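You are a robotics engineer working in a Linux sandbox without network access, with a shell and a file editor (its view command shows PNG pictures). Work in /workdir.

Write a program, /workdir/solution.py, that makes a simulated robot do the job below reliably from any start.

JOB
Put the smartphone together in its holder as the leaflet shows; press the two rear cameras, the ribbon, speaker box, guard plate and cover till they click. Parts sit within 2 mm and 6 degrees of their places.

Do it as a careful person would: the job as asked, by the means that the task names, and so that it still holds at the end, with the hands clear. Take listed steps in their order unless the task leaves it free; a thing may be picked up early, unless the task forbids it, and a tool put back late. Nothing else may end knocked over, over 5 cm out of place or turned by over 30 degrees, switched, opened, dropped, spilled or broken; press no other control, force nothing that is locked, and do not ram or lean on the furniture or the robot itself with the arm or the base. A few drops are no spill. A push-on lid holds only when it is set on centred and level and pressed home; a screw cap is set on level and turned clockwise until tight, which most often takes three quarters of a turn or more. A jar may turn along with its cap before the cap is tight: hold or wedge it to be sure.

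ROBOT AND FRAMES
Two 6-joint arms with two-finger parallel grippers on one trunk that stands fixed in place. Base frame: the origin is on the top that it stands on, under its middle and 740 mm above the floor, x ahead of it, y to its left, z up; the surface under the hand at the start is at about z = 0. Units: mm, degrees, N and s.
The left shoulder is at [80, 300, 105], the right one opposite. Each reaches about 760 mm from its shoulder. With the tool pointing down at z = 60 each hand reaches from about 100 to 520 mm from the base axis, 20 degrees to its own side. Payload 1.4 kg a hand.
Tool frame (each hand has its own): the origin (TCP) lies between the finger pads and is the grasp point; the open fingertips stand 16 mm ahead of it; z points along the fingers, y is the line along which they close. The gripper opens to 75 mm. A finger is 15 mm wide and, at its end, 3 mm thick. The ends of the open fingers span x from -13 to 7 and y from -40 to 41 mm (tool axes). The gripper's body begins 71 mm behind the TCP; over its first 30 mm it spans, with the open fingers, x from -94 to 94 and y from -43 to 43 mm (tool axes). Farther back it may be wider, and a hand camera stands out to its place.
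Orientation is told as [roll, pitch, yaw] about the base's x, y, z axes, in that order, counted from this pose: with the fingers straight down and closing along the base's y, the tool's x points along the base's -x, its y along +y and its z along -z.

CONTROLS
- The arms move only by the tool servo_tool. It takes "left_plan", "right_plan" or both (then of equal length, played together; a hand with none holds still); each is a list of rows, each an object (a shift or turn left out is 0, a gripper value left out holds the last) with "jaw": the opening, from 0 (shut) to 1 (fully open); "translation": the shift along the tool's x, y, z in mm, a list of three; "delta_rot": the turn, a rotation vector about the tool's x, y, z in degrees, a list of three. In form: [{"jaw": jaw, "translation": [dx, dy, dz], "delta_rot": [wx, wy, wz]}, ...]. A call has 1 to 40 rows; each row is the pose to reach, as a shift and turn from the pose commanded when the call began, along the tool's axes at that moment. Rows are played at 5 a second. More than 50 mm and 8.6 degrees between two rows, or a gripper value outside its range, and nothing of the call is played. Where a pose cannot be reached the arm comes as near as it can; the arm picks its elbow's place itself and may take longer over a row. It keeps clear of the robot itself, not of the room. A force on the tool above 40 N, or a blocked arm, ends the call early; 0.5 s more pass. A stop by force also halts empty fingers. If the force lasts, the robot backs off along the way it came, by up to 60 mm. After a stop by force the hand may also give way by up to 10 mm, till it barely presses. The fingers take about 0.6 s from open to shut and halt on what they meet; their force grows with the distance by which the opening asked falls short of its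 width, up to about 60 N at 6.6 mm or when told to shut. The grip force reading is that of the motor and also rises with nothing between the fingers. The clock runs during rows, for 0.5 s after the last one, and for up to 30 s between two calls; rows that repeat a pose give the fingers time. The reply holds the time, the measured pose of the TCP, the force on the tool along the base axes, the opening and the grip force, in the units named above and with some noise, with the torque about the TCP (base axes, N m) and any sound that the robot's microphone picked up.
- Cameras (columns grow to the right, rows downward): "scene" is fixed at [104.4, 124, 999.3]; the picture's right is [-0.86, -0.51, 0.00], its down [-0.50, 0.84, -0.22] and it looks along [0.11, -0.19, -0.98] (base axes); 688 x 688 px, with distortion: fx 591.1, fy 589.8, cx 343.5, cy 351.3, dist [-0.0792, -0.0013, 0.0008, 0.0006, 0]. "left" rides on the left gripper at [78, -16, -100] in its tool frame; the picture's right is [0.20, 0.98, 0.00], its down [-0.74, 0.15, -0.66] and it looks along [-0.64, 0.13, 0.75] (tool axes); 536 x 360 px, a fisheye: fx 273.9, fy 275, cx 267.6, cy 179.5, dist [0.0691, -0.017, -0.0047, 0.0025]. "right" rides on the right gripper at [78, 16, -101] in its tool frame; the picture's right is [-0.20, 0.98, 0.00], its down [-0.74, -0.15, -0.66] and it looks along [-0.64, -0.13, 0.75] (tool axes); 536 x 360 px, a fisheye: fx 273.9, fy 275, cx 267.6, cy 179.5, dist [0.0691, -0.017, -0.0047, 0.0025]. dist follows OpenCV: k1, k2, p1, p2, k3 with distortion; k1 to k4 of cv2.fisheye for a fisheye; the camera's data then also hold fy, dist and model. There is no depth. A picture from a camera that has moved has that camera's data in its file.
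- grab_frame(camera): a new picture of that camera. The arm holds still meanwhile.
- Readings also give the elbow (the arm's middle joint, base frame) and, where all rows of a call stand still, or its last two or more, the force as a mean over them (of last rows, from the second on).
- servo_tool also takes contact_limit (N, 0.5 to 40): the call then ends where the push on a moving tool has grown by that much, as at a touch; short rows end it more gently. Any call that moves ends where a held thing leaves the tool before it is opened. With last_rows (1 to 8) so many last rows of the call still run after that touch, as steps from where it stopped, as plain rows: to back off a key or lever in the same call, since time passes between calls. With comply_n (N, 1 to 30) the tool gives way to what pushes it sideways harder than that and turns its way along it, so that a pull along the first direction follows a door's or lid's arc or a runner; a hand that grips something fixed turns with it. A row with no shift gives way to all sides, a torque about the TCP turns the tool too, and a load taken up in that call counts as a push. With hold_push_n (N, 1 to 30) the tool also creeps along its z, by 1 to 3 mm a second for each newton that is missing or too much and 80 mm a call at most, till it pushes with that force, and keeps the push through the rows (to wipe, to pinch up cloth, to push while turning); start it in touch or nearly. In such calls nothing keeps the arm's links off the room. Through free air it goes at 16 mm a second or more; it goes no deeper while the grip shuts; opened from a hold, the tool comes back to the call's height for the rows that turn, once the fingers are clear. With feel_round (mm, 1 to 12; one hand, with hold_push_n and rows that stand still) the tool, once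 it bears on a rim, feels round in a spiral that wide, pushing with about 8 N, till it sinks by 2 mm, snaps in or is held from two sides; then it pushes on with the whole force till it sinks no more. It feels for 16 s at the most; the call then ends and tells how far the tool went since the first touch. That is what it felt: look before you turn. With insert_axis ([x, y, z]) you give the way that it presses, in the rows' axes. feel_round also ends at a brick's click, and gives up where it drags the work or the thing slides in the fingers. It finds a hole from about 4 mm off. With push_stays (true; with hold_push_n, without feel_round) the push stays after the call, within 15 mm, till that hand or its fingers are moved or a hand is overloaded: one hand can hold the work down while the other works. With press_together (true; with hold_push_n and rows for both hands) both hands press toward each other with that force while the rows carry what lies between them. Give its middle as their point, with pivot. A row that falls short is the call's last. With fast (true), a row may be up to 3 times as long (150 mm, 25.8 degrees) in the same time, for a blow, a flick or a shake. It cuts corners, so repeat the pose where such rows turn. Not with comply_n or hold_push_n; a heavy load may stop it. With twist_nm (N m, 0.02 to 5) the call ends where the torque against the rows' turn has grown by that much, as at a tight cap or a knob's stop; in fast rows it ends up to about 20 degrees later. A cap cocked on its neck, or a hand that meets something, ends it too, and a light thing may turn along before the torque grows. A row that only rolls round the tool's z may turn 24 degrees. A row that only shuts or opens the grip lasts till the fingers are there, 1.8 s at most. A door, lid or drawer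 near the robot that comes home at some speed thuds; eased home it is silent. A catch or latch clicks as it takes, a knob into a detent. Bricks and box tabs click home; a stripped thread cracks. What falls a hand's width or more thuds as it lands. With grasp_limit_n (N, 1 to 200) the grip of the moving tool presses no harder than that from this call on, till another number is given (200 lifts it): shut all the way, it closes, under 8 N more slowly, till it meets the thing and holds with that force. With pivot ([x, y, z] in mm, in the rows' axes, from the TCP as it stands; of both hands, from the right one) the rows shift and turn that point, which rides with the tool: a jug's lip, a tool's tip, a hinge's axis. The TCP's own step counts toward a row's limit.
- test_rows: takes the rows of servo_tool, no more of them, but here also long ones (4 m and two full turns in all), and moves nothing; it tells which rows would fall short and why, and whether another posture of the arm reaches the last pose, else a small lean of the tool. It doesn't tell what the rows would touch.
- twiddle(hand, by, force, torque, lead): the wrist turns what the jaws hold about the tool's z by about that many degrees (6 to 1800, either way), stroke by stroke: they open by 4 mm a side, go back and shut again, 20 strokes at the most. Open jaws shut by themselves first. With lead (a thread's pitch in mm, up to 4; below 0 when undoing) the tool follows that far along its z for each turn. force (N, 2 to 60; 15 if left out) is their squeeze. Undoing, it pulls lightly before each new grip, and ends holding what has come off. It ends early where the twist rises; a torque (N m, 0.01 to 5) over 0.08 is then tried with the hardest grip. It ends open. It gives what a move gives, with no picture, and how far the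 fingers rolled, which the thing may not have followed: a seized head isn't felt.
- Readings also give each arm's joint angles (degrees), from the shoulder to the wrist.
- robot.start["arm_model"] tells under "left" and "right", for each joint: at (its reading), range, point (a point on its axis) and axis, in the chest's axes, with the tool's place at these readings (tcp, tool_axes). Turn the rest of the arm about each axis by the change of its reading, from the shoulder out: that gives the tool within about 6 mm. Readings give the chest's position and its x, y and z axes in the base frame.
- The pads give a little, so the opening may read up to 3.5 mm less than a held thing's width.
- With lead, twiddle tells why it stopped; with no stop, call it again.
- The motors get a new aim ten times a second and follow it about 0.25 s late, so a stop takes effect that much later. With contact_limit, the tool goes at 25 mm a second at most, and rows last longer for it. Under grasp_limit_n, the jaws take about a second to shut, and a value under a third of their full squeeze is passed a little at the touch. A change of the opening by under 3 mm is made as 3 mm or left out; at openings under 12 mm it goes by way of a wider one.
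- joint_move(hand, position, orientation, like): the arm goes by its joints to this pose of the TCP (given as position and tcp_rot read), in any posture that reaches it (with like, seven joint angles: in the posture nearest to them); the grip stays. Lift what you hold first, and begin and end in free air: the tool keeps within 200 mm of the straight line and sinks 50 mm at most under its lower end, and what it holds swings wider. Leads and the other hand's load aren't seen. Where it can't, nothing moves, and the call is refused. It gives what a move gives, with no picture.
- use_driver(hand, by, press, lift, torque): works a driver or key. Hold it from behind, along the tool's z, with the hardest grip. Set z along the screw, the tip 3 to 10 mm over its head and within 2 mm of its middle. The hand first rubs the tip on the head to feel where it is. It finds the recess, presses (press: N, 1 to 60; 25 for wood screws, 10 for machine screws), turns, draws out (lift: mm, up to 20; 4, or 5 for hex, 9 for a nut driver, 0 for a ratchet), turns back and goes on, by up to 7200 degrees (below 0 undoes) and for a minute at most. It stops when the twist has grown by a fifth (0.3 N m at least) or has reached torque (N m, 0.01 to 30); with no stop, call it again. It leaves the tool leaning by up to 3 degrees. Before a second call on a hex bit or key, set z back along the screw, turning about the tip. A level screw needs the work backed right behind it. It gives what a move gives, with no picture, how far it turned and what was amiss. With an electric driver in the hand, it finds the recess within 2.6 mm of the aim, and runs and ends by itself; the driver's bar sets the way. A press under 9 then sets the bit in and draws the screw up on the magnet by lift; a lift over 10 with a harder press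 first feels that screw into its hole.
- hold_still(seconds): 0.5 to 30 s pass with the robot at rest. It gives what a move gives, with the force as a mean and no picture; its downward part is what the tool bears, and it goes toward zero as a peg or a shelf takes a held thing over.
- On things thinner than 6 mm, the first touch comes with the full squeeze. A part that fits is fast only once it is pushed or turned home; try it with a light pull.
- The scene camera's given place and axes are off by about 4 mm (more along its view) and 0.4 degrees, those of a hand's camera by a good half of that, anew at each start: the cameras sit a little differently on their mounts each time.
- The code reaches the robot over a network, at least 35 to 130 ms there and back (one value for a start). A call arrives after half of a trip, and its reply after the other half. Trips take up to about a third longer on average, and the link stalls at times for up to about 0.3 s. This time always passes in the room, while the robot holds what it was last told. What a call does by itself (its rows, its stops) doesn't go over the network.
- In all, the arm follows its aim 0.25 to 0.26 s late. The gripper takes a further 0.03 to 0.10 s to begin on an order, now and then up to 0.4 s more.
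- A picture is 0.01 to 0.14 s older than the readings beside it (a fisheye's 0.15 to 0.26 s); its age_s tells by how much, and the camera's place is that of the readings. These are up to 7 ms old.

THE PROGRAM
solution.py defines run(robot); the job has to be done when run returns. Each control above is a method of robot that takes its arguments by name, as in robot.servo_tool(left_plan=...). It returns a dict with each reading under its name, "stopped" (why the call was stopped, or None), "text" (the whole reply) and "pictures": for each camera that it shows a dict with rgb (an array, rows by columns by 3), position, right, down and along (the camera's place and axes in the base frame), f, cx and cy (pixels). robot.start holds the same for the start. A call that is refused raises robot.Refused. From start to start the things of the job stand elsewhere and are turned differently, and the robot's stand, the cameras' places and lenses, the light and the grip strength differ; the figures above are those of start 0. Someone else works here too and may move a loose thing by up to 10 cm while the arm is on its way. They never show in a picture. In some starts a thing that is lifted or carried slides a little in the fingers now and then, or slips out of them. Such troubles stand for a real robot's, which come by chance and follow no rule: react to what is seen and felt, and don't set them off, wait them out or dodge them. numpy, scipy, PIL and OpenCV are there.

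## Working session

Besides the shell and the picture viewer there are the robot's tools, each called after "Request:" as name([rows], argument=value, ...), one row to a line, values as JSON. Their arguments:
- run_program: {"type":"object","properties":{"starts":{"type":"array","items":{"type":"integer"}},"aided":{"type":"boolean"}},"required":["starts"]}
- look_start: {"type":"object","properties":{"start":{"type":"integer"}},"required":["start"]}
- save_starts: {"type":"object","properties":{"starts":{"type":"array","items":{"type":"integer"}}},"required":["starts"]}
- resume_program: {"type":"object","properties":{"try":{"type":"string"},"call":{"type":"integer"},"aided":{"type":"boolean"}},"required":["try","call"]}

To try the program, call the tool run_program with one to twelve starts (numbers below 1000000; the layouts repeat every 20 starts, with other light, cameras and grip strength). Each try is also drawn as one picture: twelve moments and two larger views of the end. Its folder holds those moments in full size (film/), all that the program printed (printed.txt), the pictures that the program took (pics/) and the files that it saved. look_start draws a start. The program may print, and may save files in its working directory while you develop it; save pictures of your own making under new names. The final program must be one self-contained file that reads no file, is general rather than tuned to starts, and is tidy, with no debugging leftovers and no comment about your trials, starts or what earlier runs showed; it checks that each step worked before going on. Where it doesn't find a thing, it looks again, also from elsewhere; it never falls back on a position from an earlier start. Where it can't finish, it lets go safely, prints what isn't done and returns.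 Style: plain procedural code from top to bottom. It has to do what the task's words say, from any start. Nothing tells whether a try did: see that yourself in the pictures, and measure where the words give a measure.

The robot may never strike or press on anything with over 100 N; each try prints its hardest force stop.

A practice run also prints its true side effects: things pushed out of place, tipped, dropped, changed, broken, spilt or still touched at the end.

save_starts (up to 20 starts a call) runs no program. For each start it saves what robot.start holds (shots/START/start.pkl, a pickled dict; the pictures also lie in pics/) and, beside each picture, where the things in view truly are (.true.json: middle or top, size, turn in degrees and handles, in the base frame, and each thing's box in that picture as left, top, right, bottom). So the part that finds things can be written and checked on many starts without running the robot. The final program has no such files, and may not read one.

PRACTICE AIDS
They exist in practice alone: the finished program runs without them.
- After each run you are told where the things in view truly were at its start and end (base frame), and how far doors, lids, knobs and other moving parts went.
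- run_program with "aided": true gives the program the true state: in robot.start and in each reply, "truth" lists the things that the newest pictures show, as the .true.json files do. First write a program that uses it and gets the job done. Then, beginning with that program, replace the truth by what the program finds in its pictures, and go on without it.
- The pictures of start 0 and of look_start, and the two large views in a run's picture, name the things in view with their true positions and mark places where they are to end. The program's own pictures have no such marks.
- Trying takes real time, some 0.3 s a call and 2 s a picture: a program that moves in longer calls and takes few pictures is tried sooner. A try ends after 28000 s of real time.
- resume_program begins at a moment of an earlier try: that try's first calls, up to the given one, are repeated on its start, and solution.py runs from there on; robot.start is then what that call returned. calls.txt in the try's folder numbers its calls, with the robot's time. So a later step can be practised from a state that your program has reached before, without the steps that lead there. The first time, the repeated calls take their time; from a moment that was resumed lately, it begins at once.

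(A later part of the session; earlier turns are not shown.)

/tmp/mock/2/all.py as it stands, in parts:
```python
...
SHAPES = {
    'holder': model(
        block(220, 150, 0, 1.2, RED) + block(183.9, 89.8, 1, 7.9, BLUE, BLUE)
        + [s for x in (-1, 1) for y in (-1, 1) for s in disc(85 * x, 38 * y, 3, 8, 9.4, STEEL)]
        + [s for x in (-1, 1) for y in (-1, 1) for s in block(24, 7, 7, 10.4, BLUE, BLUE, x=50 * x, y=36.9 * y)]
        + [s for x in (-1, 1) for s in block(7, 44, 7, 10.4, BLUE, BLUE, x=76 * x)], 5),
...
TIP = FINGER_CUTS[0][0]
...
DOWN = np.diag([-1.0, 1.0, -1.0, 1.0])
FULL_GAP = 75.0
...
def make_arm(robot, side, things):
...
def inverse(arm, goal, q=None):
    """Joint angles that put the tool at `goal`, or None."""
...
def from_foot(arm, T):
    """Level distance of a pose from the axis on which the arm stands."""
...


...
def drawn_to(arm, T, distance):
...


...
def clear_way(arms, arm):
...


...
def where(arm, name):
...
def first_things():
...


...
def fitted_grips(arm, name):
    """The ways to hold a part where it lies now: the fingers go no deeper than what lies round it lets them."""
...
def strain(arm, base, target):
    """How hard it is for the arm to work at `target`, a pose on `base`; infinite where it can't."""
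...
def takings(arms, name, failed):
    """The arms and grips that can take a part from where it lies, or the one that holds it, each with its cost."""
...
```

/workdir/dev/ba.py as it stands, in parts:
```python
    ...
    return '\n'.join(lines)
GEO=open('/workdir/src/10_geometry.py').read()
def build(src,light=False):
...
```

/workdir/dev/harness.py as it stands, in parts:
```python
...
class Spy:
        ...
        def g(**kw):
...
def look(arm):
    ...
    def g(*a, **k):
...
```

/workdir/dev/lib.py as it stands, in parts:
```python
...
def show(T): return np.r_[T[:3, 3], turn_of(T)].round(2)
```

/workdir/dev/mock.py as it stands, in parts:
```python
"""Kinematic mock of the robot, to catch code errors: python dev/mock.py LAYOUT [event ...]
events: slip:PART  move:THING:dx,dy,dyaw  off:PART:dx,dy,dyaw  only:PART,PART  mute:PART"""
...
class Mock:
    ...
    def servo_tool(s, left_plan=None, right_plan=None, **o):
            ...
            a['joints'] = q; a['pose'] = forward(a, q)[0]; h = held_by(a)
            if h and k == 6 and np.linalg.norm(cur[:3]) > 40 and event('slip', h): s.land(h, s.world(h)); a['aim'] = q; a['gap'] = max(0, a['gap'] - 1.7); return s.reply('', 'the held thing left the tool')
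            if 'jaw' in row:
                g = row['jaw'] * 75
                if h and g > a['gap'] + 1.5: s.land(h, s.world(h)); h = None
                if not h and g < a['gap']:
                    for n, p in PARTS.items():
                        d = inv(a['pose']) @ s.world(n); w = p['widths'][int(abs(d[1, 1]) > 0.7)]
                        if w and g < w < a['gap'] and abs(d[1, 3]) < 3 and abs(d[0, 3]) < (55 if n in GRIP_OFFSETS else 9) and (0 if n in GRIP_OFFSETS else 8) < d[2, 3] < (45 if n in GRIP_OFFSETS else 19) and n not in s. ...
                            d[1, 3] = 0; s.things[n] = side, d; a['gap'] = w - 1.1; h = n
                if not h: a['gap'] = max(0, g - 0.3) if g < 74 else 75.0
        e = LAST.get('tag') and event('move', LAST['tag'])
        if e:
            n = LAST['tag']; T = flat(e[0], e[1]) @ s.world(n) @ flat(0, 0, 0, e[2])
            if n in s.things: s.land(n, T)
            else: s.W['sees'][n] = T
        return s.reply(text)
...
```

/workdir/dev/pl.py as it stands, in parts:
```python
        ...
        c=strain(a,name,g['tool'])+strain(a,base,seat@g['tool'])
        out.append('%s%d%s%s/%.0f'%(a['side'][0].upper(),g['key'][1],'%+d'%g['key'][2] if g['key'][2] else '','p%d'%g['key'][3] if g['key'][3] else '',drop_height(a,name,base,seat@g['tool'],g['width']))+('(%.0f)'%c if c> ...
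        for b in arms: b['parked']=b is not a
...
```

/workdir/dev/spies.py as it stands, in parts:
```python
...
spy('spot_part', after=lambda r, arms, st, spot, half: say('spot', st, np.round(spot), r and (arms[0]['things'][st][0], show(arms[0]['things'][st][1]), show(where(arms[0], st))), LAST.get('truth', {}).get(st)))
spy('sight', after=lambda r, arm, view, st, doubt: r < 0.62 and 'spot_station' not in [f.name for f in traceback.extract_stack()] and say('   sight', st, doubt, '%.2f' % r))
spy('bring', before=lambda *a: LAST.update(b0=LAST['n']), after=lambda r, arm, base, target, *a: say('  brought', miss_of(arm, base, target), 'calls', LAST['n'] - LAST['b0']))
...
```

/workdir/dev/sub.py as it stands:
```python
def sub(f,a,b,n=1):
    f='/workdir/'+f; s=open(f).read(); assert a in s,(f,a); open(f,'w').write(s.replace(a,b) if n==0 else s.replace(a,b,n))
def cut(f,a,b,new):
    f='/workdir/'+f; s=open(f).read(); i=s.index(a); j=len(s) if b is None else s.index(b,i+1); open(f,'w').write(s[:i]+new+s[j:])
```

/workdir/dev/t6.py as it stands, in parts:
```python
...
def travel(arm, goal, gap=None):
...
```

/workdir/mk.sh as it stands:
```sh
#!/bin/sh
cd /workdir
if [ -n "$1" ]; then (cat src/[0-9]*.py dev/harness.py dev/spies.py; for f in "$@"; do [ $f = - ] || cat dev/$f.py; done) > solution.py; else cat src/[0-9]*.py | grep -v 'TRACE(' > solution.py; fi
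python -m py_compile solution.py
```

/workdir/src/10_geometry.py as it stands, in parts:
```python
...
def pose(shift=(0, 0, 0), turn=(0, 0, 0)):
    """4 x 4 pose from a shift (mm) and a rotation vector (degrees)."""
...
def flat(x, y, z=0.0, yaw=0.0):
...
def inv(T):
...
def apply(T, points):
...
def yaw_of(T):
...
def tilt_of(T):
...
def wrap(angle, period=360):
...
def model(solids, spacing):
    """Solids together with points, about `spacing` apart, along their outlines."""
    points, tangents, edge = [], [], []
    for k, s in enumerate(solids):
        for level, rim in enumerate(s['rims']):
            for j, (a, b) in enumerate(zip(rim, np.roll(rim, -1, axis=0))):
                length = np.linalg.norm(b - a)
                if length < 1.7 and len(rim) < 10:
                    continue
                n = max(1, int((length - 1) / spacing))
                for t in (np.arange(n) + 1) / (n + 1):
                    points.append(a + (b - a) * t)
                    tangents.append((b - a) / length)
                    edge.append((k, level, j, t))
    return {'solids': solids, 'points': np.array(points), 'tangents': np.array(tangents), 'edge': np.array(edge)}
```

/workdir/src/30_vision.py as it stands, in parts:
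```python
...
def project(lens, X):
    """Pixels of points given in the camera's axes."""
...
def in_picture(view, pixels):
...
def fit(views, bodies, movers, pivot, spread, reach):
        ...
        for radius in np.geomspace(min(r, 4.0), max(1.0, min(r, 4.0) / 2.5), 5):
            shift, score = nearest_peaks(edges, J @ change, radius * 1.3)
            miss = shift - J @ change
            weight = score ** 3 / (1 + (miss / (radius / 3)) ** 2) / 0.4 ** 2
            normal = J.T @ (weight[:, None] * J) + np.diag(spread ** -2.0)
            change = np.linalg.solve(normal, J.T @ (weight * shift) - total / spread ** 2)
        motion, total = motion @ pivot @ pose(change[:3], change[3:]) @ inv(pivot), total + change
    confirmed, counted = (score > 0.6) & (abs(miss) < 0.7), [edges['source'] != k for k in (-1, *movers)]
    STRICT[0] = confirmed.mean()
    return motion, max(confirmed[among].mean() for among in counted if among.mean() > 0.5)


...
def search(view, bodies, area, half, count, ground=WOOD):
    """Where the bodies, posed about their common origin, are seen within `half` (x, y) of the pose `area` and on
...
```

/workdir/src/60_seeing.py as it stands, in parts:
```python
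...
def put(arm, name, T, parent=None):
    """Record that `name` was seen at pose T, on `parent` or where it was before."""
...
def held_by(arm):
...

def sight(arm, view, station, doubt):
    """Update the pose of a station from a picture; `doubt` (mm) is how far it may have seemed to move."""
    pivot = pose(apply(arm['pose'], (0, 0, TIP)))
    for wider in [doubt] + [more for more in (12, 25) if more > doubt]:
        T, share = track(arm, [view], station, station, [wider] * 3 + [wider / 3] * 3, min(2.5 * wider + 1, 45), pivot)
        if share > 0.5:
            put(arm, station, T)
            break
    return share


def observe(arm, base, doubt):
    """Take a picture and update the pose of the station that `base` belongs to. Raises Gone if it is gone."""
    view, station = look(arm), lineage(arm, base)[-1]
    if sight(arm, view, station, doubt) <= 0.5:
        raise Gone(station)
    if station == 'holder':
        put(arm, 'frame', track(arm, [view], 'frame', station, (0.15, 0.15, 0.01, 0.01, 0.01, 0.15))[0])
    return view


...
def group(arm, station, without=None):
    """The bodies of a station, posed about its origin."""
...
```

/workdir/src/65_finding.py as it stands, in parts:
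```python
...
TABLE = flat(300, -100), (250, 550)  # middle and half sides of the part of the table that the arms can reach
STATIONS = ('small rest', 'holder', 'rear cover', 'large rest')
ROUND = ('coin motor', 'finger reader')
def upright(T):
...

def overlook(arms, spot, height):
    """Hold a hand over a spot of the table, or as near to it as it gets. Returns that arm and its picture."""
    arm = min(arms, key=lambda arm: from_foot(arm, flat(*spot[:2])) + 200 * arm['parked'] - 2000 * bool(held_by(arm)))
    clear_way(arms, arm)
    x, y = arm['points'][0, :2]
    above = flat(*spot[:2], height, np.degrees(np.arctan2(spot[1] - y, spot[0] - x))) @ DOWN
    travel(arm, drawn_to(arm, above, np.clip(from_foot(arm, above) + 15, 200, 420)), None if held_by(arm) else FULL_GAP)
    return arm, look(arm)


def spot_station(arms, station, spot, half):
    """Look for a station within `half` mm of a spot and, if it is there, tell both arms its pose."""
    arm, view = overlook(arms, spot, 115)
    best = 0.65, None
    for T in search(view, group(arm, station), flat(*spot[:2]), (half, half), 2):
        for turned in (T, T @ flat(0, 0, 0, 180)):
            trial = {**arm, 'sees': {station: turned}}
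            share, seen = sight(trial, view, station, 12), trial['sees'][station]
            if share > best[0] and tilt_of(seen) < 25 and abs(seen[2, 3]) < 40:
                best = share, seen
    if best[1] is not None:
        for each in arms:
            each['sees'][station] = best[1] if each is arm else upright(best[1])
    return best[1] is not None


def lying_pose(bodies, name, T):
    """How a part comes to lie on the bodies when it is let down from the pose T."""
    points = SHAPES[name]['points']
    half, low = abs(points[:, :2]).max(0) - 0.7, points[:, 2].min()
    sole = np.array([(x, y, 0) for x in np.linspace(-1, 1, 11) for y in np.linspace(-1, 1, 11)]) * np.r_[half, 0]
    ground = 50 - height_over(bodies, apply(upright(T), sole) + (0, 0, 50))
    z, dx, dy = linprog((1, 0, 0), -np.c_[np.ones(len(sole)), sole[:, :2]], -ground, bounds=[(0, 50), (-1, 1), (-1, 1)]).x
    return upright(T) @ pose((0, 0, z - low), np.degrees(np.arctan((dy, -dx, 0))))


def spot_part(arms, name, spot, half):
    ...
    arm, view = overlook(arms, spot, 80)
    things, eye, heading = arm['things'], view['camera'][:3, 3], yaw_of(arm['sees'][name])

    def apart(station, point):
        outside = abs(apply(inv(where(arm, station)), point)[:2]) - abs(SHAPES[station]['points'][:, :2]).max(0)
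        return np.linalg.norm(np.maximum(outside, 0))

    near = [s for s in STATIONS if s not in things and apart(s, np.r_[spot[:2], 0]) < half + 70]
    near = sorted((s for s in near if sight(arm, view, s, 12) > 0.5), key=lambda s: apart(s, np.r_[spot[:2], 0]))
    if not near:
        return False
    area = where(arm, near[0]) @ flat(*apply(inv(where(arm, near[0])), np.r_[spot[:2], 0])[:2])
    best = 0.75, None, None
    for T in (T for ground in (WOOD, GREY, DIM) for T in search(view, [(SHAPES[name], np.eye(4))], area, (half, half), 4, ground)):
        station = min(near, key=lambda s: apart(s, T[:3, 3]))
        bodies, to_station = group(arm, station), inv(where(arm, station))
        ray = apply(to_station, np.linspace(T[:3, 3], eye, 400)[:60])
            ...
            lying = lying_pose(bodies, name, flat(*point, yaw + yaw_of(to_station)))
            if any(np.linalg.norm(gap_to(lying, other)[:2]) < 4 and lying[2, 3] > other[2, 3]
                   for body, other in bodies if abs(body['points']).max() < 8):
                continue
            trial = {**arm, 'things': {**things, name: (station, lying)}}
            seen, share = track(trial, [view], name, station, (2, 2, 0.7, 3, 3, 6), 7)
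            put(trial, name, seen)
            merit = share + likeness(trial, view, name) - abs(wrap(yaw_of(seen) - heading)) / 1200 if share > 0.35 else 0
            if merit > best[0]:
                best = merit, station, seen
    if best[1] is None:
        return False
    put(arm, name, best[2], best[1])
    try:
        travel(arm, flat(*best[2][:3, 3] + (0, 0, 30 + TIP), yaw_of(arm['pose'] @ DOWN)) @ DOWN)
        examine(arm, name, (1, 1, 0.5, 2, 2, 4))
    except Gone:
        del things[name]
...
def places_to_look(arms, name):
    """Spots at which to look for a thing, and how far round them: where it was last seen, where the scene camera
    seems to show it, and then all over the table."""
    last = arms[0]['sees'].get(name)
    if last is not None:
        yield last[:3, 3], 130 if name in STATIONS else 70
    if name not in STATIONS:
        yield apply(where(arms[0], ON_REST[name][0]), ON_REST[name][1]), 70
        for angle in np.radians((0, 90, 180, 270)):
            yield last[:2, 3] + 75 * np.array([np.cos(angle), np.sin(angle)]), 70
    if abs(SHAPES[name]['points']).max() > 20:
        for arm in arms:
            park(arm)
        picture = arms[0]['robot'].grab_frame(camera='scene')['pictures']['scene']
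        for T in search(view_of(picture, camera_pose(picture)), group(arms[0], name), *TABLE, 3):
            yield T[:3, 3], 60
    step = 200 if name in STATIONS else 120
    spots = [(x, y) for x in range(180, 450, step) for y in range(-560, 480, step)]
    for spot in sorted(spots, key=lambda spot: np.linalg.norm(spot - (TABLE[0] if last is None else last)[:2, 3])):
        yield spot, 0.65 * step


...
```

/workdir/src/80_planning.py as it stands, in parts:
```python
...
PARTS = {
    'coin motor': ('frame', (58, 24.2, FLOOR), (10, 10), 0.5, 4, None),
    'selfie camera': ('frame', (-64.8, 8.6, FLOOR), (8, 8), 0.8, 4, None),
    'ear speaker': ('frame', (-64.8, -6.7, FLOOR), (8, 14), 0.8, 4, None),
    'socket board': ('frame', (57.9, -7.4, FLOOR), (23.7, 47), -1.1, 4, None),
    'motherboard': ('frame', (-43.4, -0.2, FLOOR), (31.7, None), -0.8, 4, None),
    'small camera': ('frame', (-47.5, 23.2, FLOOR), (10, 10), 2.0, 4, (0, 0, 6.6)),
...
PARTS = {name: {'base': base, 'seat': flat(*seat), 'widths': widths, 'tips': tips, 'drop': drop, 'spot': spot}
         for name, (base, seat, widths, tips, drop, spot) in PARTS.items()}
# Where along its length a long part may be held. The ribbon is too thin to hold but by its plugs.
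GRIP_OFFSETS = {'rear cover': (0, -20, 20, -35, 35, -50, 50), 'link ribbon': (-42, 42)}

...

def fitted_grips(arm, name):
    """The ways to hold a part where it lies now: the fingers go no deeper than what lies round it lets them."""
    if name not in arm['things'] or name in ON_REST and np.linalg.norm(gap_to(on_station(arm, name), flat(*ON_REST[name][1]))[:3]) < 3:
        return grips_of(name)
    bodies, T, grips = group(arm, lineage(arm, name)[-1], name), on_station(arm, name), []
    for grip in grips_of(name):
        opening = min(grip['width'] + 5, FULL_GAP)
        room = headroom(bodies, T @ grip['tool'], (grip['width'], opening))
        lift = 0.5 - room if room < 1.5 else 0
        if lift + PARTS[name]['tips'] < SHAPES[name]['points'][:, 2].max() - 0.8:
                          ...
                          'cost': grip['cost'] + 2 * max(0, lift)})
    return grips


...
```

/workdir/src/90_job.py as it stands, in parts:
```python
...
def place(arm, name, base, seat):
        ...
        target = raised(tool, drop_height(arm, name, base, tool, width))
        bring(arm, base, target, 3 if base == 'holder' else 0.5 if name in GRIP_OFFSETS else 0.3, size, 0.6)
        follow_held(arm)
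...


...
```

```bash
cd /workdir && python - <<'E'
import sys; sys.path.insert(0,'dev')
from sub import *
sub('src/30_vision.py',"    STRICT[0] = confirmed.mean()\n","")
cut('src/10_geometry.py',"    points, tangents, edge = [], [], []",None,'''    points, tangents = [], []
    for rim in (rim for s in solids for rim in s['rims']):
        for a, b in zip(rim, np.roll(rim, -1, axis=0)):
            length = np.linalg.norm(b - a)
            if length >= 1.7 or len(rim) >= 10:
                n = max(1, int((length - 1) / spacing))
                points += [a + (b - a) * (k + 1) / (n + 1) for k in range(n)]
                tangents += [(b - a) / length] * n
    return {'solids': solids, 'points': np.array(points), 'tangents': np.array(tangents)}


''')
sub('src/60_seeing.py','''def sight(arm, view, station, doubt):
    """Update the pose of a station from a picture; `doubt` (mm) is how far it may have seemed to move."""''','''def sight(arm, view, station, doubt):
    """Update the pose of a station from a picture; `doubt` (mm) is how far it may have seemed to move.

    Returns the share of its edges that were confirmed, or 0 if it isn't there."""''')
sub('src/60_seeing.py','''        if share > 0.5:
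            put(arm, station, T)
            break
    return share''','''        if share > 0.55:
            put(arm, station, T)
            return share
    return 0.0''')
sub('src/60_seeing.py',"if sight(arm, view, station, doubt) <= 0.5:","if not sight(arm, view, station, doubt):")
sub('src/65_finding.py',"if sight(arm, view, s, 12) > 0.5)","if sight(arm, view, s, 12))")
cut('src/65_finding.py',"def overlook(","def lying_pose",'''def overlook(arms, spot, height):
    """Hold a hand over a spot of the table, or as near to it as it safely gets. Returns that arm and its picture."""
    spot = min(spot[0], FARTHEST), spot[1]
    arm = min(arms, key=lambda arm: from_foot(arm, flat(*spot)) + 200 * arm['parked'] - 2000 * bool(held_by(arm)))
    clear_way(arms, arm)
    x, y = arm['points'][0, :2]
    above = flat(*spot, height, np.degrees(np.arctan2(spot[1] - y, spot[0] - x))) @ DOWN
    travel(arm, drawn_to(arm, above, np.clip(from_foot(arm, above) + 15, 200, 420)), None if held_by(arm) else FULL_GAP)
    return arm, look(arm)


def spot_station(arms, station, spot, half):
    """Look for a station within `half` mm of a spot and, if it is there, tell both arms its pose."""
    arm, view = overlook(arms, spot, 115)
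    best, last = (0.0, None), arm['sees'].get(station)
    for T in search(view, group(arm, station), flat(*spot[:2]), (half, half), 2):
        for turned in (T, T @ flat(0, 0, 0, 180)):
            trial = {**arm, 'sees': {station: turned}}
            share, seen = sight(trial, view, station, 12), trial['sees'][station]
            merit = share if last is None else share - abs(wrap(yaw_of(seen) - yaw_of(last))) / 900
            middle = project(view['lens'], apply(inv(view['camera']), seen[:3, 3]))
            if share > 0.65 and merit > best[0] and in_picture(view, middle) and tilt_of(seen) < 25 and abs(seen[2, 3]) < 40:
                best = merit, seen
    if best[1] is not None:
        for each in arms:
            each['sees'][station] = best[1] if each is arm else upright(best[1])
    return best[1] is not None


''')
sub('src/65_finding.py',"STATIONS = (","FARTHEST = 385  # while looking about, the hand stays this side of the tall things at the table's back\nSTATIONS = (")
sub('src/65_finding.py',"""            if merit > best[0]:
                best = merit, station, seen""","""            if merit > best[0] and fitted_grips(trial, name):
                best = merit, station, seen""")
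sub('src/65_finding.py',"""    step = 200 if name in STATIONS else 120
    spots = [(x, y) for x in range(180, 450, step) for y in range(-560, 480, step)]
    for spot in sorted(spots, key=lambda spot: np.linalg.norm(spot - (TABLE[0] if last is None else last)[:2, 3])):
        yield spot, 0.65 * step""","""    step, count = (200, 12) if name in STATIONS else (120, 14)
    spots = [(x, y) for x in range(180, 450, step) for y in range(-560, 480, step)]
    for spot in sorted(spots, key=lambda spot: np.linalg.norm(spot - (TABLE[0] if last is None else last)[:2, 3]))[:count]:
        yield spot, 0.65 * step""")
E
sed -i "s/r < 0.62 and 'spot_station'/r < 0.7 and 'spot_station'/" dev/harness.py; python -c "
import sys; sys.path.insert(0,'dev')
from lib import *
print({k:len(v['points']) for k,v in SHAPES.items()})"
```

```text
{'holder': 812, 'frame': 2084, 'coin motor': 60, 'selfie camera': 84, 'ear speaker': 108, 'socket board': 137, 'motherboard': 292, 'small camera': 132, 'large camera': 196, 'pouch battery': 246, 'link ribbon': 142, 'guard plate': 282, 'speaker box': 186, 'finger reader': 60, 'rear cover': 420, 'small rest': 712, 'large rest': 828}
```

```bash
cd /workdir && python - <<'E'
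import sys; sys.path.insert(0,'dev')
from sub import *
sub('src/65_finding.py',"    step, count = (200, 12) if name in STATIONS else (120, 14)\n","    step = 200 if name in STATIONS else 120\n")
sub('src/65_finding.py',"[:count]","[:14]")
sub('src/80_planning.py',"(31.7, None), -0.8","(31.7, 61.7), -0.8")
cut('src/80_planning.py',"# Where along its length","def fitted_grips",'''# Where the larger parts may be held, with the jaws closing along their x and along their y: how far to the side of
# the middle, and how awkward that is. The boards are best taken where their chips reach to the edge, and the ribbon
# is too thin to hold but by its plugs.
HOLDS = {
    'socket board': ({6: 0, -12: 3, 16: 3}, {0: 1}),
    'motherboard': ({-3: 0, -20: 3, 9: 3}, {9: 5}),
    'pouch battery': ({0: 0, -15: 3, 15: 3}, {0: 0, -20: 3, 20: 3}),
    'link ribbon': ({}, {-42: 0.1, 42: 0.1}),
    'guard plate': ({0: 0, -11: 3, 14: 3}, {0: 0, 9: 3}),
    'speaker box': ({0: 0, -13: 3, 10: 3}, {0: 0}),
    'rear cover': ({}, {offset: abs(offset) / 20 for offset in (0, -20, 20, -35, 35, -50, 50)}),
}


def grips_of(name):
    """The ways to hold a part: the tool's pose on it, the width between the jaws, and how awkward that is."""
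    part, grips = PARTS[name], []
    for pitch, yaw in product((0, 12, -12, 24, 32), (0, 90, 180, 270)):
        axis = int(yaw % 180 == 0)
        for offset, awkward in HOLDS.get(name, [{0: 0}] * 2)[axis].items():
            point, width = flat(offset * axis, offset * (1 - axis), part['tips'], yaw), part['widths'][axis]
            hidden = name == 'link ribbon' and (offset > 0) == (yaw == 180)
            grips.append({'point': point, 'tool': point @ DOWN @ pose(turn=(0, pitch, 0)) @ pose((-2, 0, -TIP)), 'width': width,
                          'opening': min(width + 16, FULL_GAP), 'touch': False, 'key': (name, yaw, offset, pitch),
                          'cost': abs(pitch) / 6 + awkward + 3 * hidden})
    return grips


''')
sub('src/90_job.py',"0.5 if name in GRIP_OFFSETS else 0.3","0.5 if max(size) > 60 else 0.3")
sub('dev/mock.py',"GRIP_OFFSETS","('rear cover', 'link ribbon')",0)
sub('dev/mock.py',"else 9) and","else 22 if n in HOLDS else 9) and")
sub('dev/pl.py',"'%+d'%g['key'][2] if g['key'][2] else ''","'%+d'%g['key'][2] if g['key'][2] else ''")
E
python dev/pl.py 2>&1 | cut -c1-200
```

```text
0 R90/5 L0/4 L0/4 R90+6/6 L90-3/5 L90/4 L0/4 R90/4 R180-42/4 L90/4 R90/4 L90/3 R180/6 3s
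1 R180/5 L0/4 L0/4 R90+6/6 L90-3/5 L90/4 L0/4 R90/4 R180-42/4 L90/4 R180/4 L90/3 R180/6 2s
2 R180/5 L0/4 L90/4 R90+6/6 L90-3/5 L180p24/6 L90/5 R90/4 R180-42p-12/4 L90/4 R180/4 L0/3 L0/6 3s
3 R90/5 R180/4 L90/4 R90+6/6 L90-3/5 R180/4 R180/4 R90/4 R0+42/4 L90/4 R90/4 R180/3 R180/6 3s
4 R180/5 L0/4 L0/4 R90+6/6 L90-3/5 L0/4 L0/4 R90/4 R180-42/4(8) L90/4 R180/4 L0/3 R180p-12/6 3s
5 R0/5 R180/4 R90/4 R90+6/6 R90-3/5 R180/4 R180/4 R0/4 R0+42/4 R90/4 R0/4 R180/3 R0/6 2s
6 R90/5 R90/4 L90/4 R90+6/6 L90-3/5 R180/4 R180/4 R90/4 R0+42p12/4 L90/4 R90/4 R180/3 R180-35/6 3s
7 R90/5 L90/4 L90/4 R90+6/6 L90-3/5(6) R90/4 L0p-12/4 R90/4 R0+42/4 L90/4(6) R90/4 R90/3 R0+20/6(5) 3s
8 R0/5 R90/4 R90/4 R90+6/6 R90-3/5 R90/4 R180/4 R90/4 R0+42/4 R90/4 R0/4 R90/3 R180/6 2s
9 R90/5 L0/4 L0/4 R90+6/6 L90-3/5 L90/4 L0/4 R90/4 R180-42/4 L90/4 R180/4 L90/3 R180/6 2s
10 R0/5 R180/4 R180/4 R90+6/6 R90-3/5 R180/4 R180/4 R90/4 R0+42/4 R90/4 R0/4 R180/3 R180/6 3s
11 R180/5 L0/4 L0/4 R90+6/6 L90-3/5 L90/4 L0/4 R90/4 R180-42/4 L90/4 R180/4 L90/3 R180+20/6 3s
12 R90/5 L0/4 L0/4 R90+6/6 L90-3/5 L90/4 L0/4 R90/4 R0+42p12/4 L90/4 R90/4 L90/3 R0/2>[70.0, 125.0, 0] R180/6 10s
13 R0/5 R180/4 R180/4 R0/6 R90-3/5 R180/4 R180/4 R0/4 R0+42/4 R90/4 R0/4 R180/3 R180/6 2s
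14 R180/5 L90/4 L0/4 R90+6/6 L90-3/5 L90/4 L90/5(6) R90/4 R180-42/4 L90/4 R180/4 L90/3 R180p-12/6 3s
15 R180/5 L0/4 L0/4 R90+6/6 L90-3/5 L90/4 L0/4 R90/4 R180-42/4 L90/4 R180/4 L0/3 R180p-12/6 2s
16 R180/5 L0/4 L0/4 R90+6/6 L90-3/5 L90/4 L0/4 R90/4 R180-42/4 L90/4 R180/4 L90/3 R180/6 2s
17 R90/5 L0/4 L0/4 R90+6/6 L90-3/5 L0/4 L0/4 R90/4 R180-42p-12/4 L90/4 R90/4 L90/3 R180p-12/6 3s
18 R180/5 L0/4 L0/4 R90+6/6 L90-3/5 L90/4(5) L90p32/3>[70.0, -125.0, 30] L0/4 R90/4 R180-42/4(5) L90/4 R180/4 L0/3 L180/2>[-70.0, 125.0, 0] L0/6 14s
19 R0/5 R180/4 R180/4 R90+6/6 R90-3/5 R180/4 R180/4 R90/4 R0+42/4 R90/4 R0/4 R180/3 R180/6 3s
```

```bash
cd /workdir && grep -E "==|plan|FAILED" runs/033_start318/trace.txt | cut -c1-80 | paste - - | head -20; python - <<'E'
import sys; sys.path.insert(0,'/workdir/dev')
from lib import *
Ls=pickle.load(open('dev/layouts.pkl','rb'))
class R: pass
n=18
r=R(); r.start=pickle.load(open(f'shots/{n}/start.pkl','rb')); things=first_things()
arms=[make_arm(r,s,things) for s in ('left','right')]
for a in arms: a['sees']={s:Ls[n,s] for s in ('holder','small rest','large rest','rear cover')}; a['parked']=True
print({s:show(Ls[n,s]) for s in STATIONS})
name='large camera'; p=PARTS[name]
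for c,a,g in takings(arms,name,[])[:12]: print(round(c,1),a['side'],g['key'],round(strain(a,p['base'],p['seat']@g['tool']),1), inverse(a,where(a,name)@g['tool']).round())
E
```

```text
[24] == coin motor	[24]   plan right (90, 0, 0) frame 
[47] == selfie camera	[47]   plan left (0, 0, 0) frame 
[76] == ear speaker	[76]   plan left (0, 0, 0) frame 
[97] == socket board	[97]   plan right (90, 0, 0) frame 
[146] == motherboard	[146]   plan left (90, 0, 0) frame 
[189] == small camera	[189]   plan left (0, 0, 12) frame 
[228] == large camera	[228]   plan left (90, 0, 32) holder 
[261]   plan left (0, 0, 0) frame 	[306] == pouch battery
[306]   plan right (90, 0, 0) frame 	[359] == link ribbon
[359]   plan right (180, -42, 0) frame 	[371]   plan right (180, -42, -12) frame 
[405] == guard plate	[405]   plan left (90, 0, 0) frame 
[454] == speaker box	[454]   plan right (180, 0, 0) frame 
[493] == finger reader	[493]   plan left (0, 0, 0) guard plate 
[526] == rear cover	[526]   plan left (180, 0, 0) holder 
[549]   plan left (0, 0, 0) frame 	
{'small rest': array([255.16, 298.  ,   0.  ,   0.  ,   0.  , -79.  ]), 'holder': array([295.46,  49.87,   0.  ,   0.  ,   0.  , -90.  ]), 'rear cover': array([146.,  89.,   0.,   0.,   0., 130.]), 'large rest': array([ 247.47, -184.3 ,    0.  ,    0.  ,    0.  ,  -82.  ])}
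7.4 left ('large camera', 90, 0, 32) inf [-11.  14. 127.  71.  90.  -0.]
17.3 left ('large camera', 90, 0, 24) 12.6 [-11.   6. 131.  67.  90.  -0.]
18.0 left ('large camera', 180, 0, 32) 1.6 [-62.  -2. 145.  63.  70.  35.]
20.2 left ('large camera', 0, 0, 32) 14.9 [ 39.  -2. 145.  63. 110. -35.]
32.7 left ('large camera', 180, 0, 24) 1.9 [-57. -11. 147.  62.  74.  41.]
34.6 left ('large camera', 0, 0, 24) 2.2 [ 35. -11. 147.  62. 106. -41.]
```

```bash
cd /workdir && (python dev/mock.py 0 only:coin,mother,ribbon,cover slip:mother move:cover:-30,60,20 2>&1 | tail -5; cut -c1-130 /tmp/mock/0/trace.txt | grep -v False | head -50) & (cd /workdir; python dev/mock.py 18 only:battery,guard,cover slip:battery slip:guard 2>&1 | tail -5) ; wait; cd /workdir; ./mk.sh - && echo built
```

```text
   mock: landed motherboard [354.18 106.3    4.    -0.    -0.   -90.97]
The phone is put together.
real s 81 cpu 81 calls 155 sim 194.5999999999975
[9] spot small rest [305. 176.   0.] [302.46 182.29   0.05   0.01   0.06 -92.  ]
[14] spot holder [295. -46.   0.] [295.42 -45.57   0.     0.     0.   -90.05]
[19] spot rear cover [ 436. -105.    0.] [433.07 -97.11   0.     0.     0.    99.03]
[24] spot large rest [ 325. -321.    0.] [ 320.85 -314.98    0.      0.      0.    -90.03]
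[24] == coin motor
[24]   plan right (90, 0, 0) frame 
[28]   onrest 1.00 0.89 [-0.   -0.04  0.  ]
[32]   brought [-0.07  0.06  0.4  -0.06  0.05  0.9 ] calls 4
[33]   grasp gap 8.9 12 
[38]   held 1.00 [ 0.01 -0.   -0.04  0.53 -0.11  0.  ] gap 8.9 
[40]   brought [0.21 0.05 0.14 0.01 0.03 0.01] calls 2
[40]   held 1.00 [ 0.    0.01 -0.02  0.77 -0.07 -0.  ] gap 8.9 
[46]   examined 1.00 0.87 [-0.    0.06 -0.03 -0.04 -0.06  0.  ] 
[46] == motherboard
[46]   plan left (90, -3, 0) frame 
[52]   onrest 0.93 0.83 [ 0.   -0.    0.01]
[54]   brought [-0.09  0.32  0.11  0.02 -0.02  0.06] calls 2
[55]   grasp gap 30.599999999999998 12 
[57]   !! play Gone('motherboard')
[57]   LOST motherboard
[65]   examined 0.98 0.86 [-108.36   58.96   -7.26   -0.11   -0.     -0.95] 
[65] spot motherboard [354. 106.   0.] ('small rest', array([74.08, 54.3 ,  3.93, -0.08,  0.07,  1.07]), array([354.17, 106.32,   
[65]   plan left (0, 9, 0) frame touch
[69]   onrest 1.00 0.84 [116.29 -16.71   1.  ]
[71]   touched [ 0.52 -0.42  0.64 -0.11 -0.09 -0.04] calls 2
[72]   grasp gap 60.6 12 
[77]   held 0.98 [ 0.11  0.    0.27  0.    0.05 -0.06] gap 60.6 
[79]   brought [-0.21  0.11 -0.13  0.06  0.03  0.02] calls 2
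[79]   held 0.99 [ 0.08  0.    0.33 -0.02  0.06 -0.06] gap 60.6 
[85]   examined 0.98 0.81 [ 0.01 -0.01  0.05 -0.08 -0.47  0.  ] 
[85] == link ribbon
[85]   plan right (180, -42, 0) frame 
[91]   onrest 0.88 0.86 [-0.01  0.02  0.04]
[93]   brought [ 0.14 -0.03  0.06 -0.04 -0.01  0.02] calls 2
[94]   grasp gap 10.0 12 
[99]   held 0.99 [-0.   -0.07  0.09  0.09 -0.08 -0.05] gap 10.0 
[101]   brought [-0.26  0.03 -0.04 -0.02  0.01  0.  ] calls 2
[101]   held 1.00 [ 0.   -0.07  0.11  0.14 -0.1  -0.05] gap 10.0 
[107]   examined 1.00 0.88 [ 0.05  0.02  1.21 -0.02  0.14  0.04] 
[107]   press
[113]   touched [-0.54 -0.08 -0.06 -0.05  0.13  0.02] calls 2
[114]    >> heard: snap
[116] == rear cover
[116]   plan right (180, 0, 0) frame 
[118]    sight rear cover 12 0.00
[118]   !! observe Gone('rear cover')
[118]   LOST rear cover
[122] spot rear cover [433. -97.   0.] [403.16 -36.99   0.     0.     0.   118.97]
[122]   plan right (180, 20, 0) frame 
[130]   brought [ 0.47 -0.07 -0.02  0.01 -0.04 -0.  ] calls 4
   mock: landed pouch battery [313.76 -20.87  14.7   -1.95  -2.04 -87.29]
   mock: landed guard plate [313.29 158.18   3.95 -10.99 -11.74 -85.72]
   mock: landed rear cover [420.63 119.88   0.     0.     0.    90.  ]
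The phone is put together.
real s 94 cpu 99 calls 162 sim 193.79999999999754
built
```

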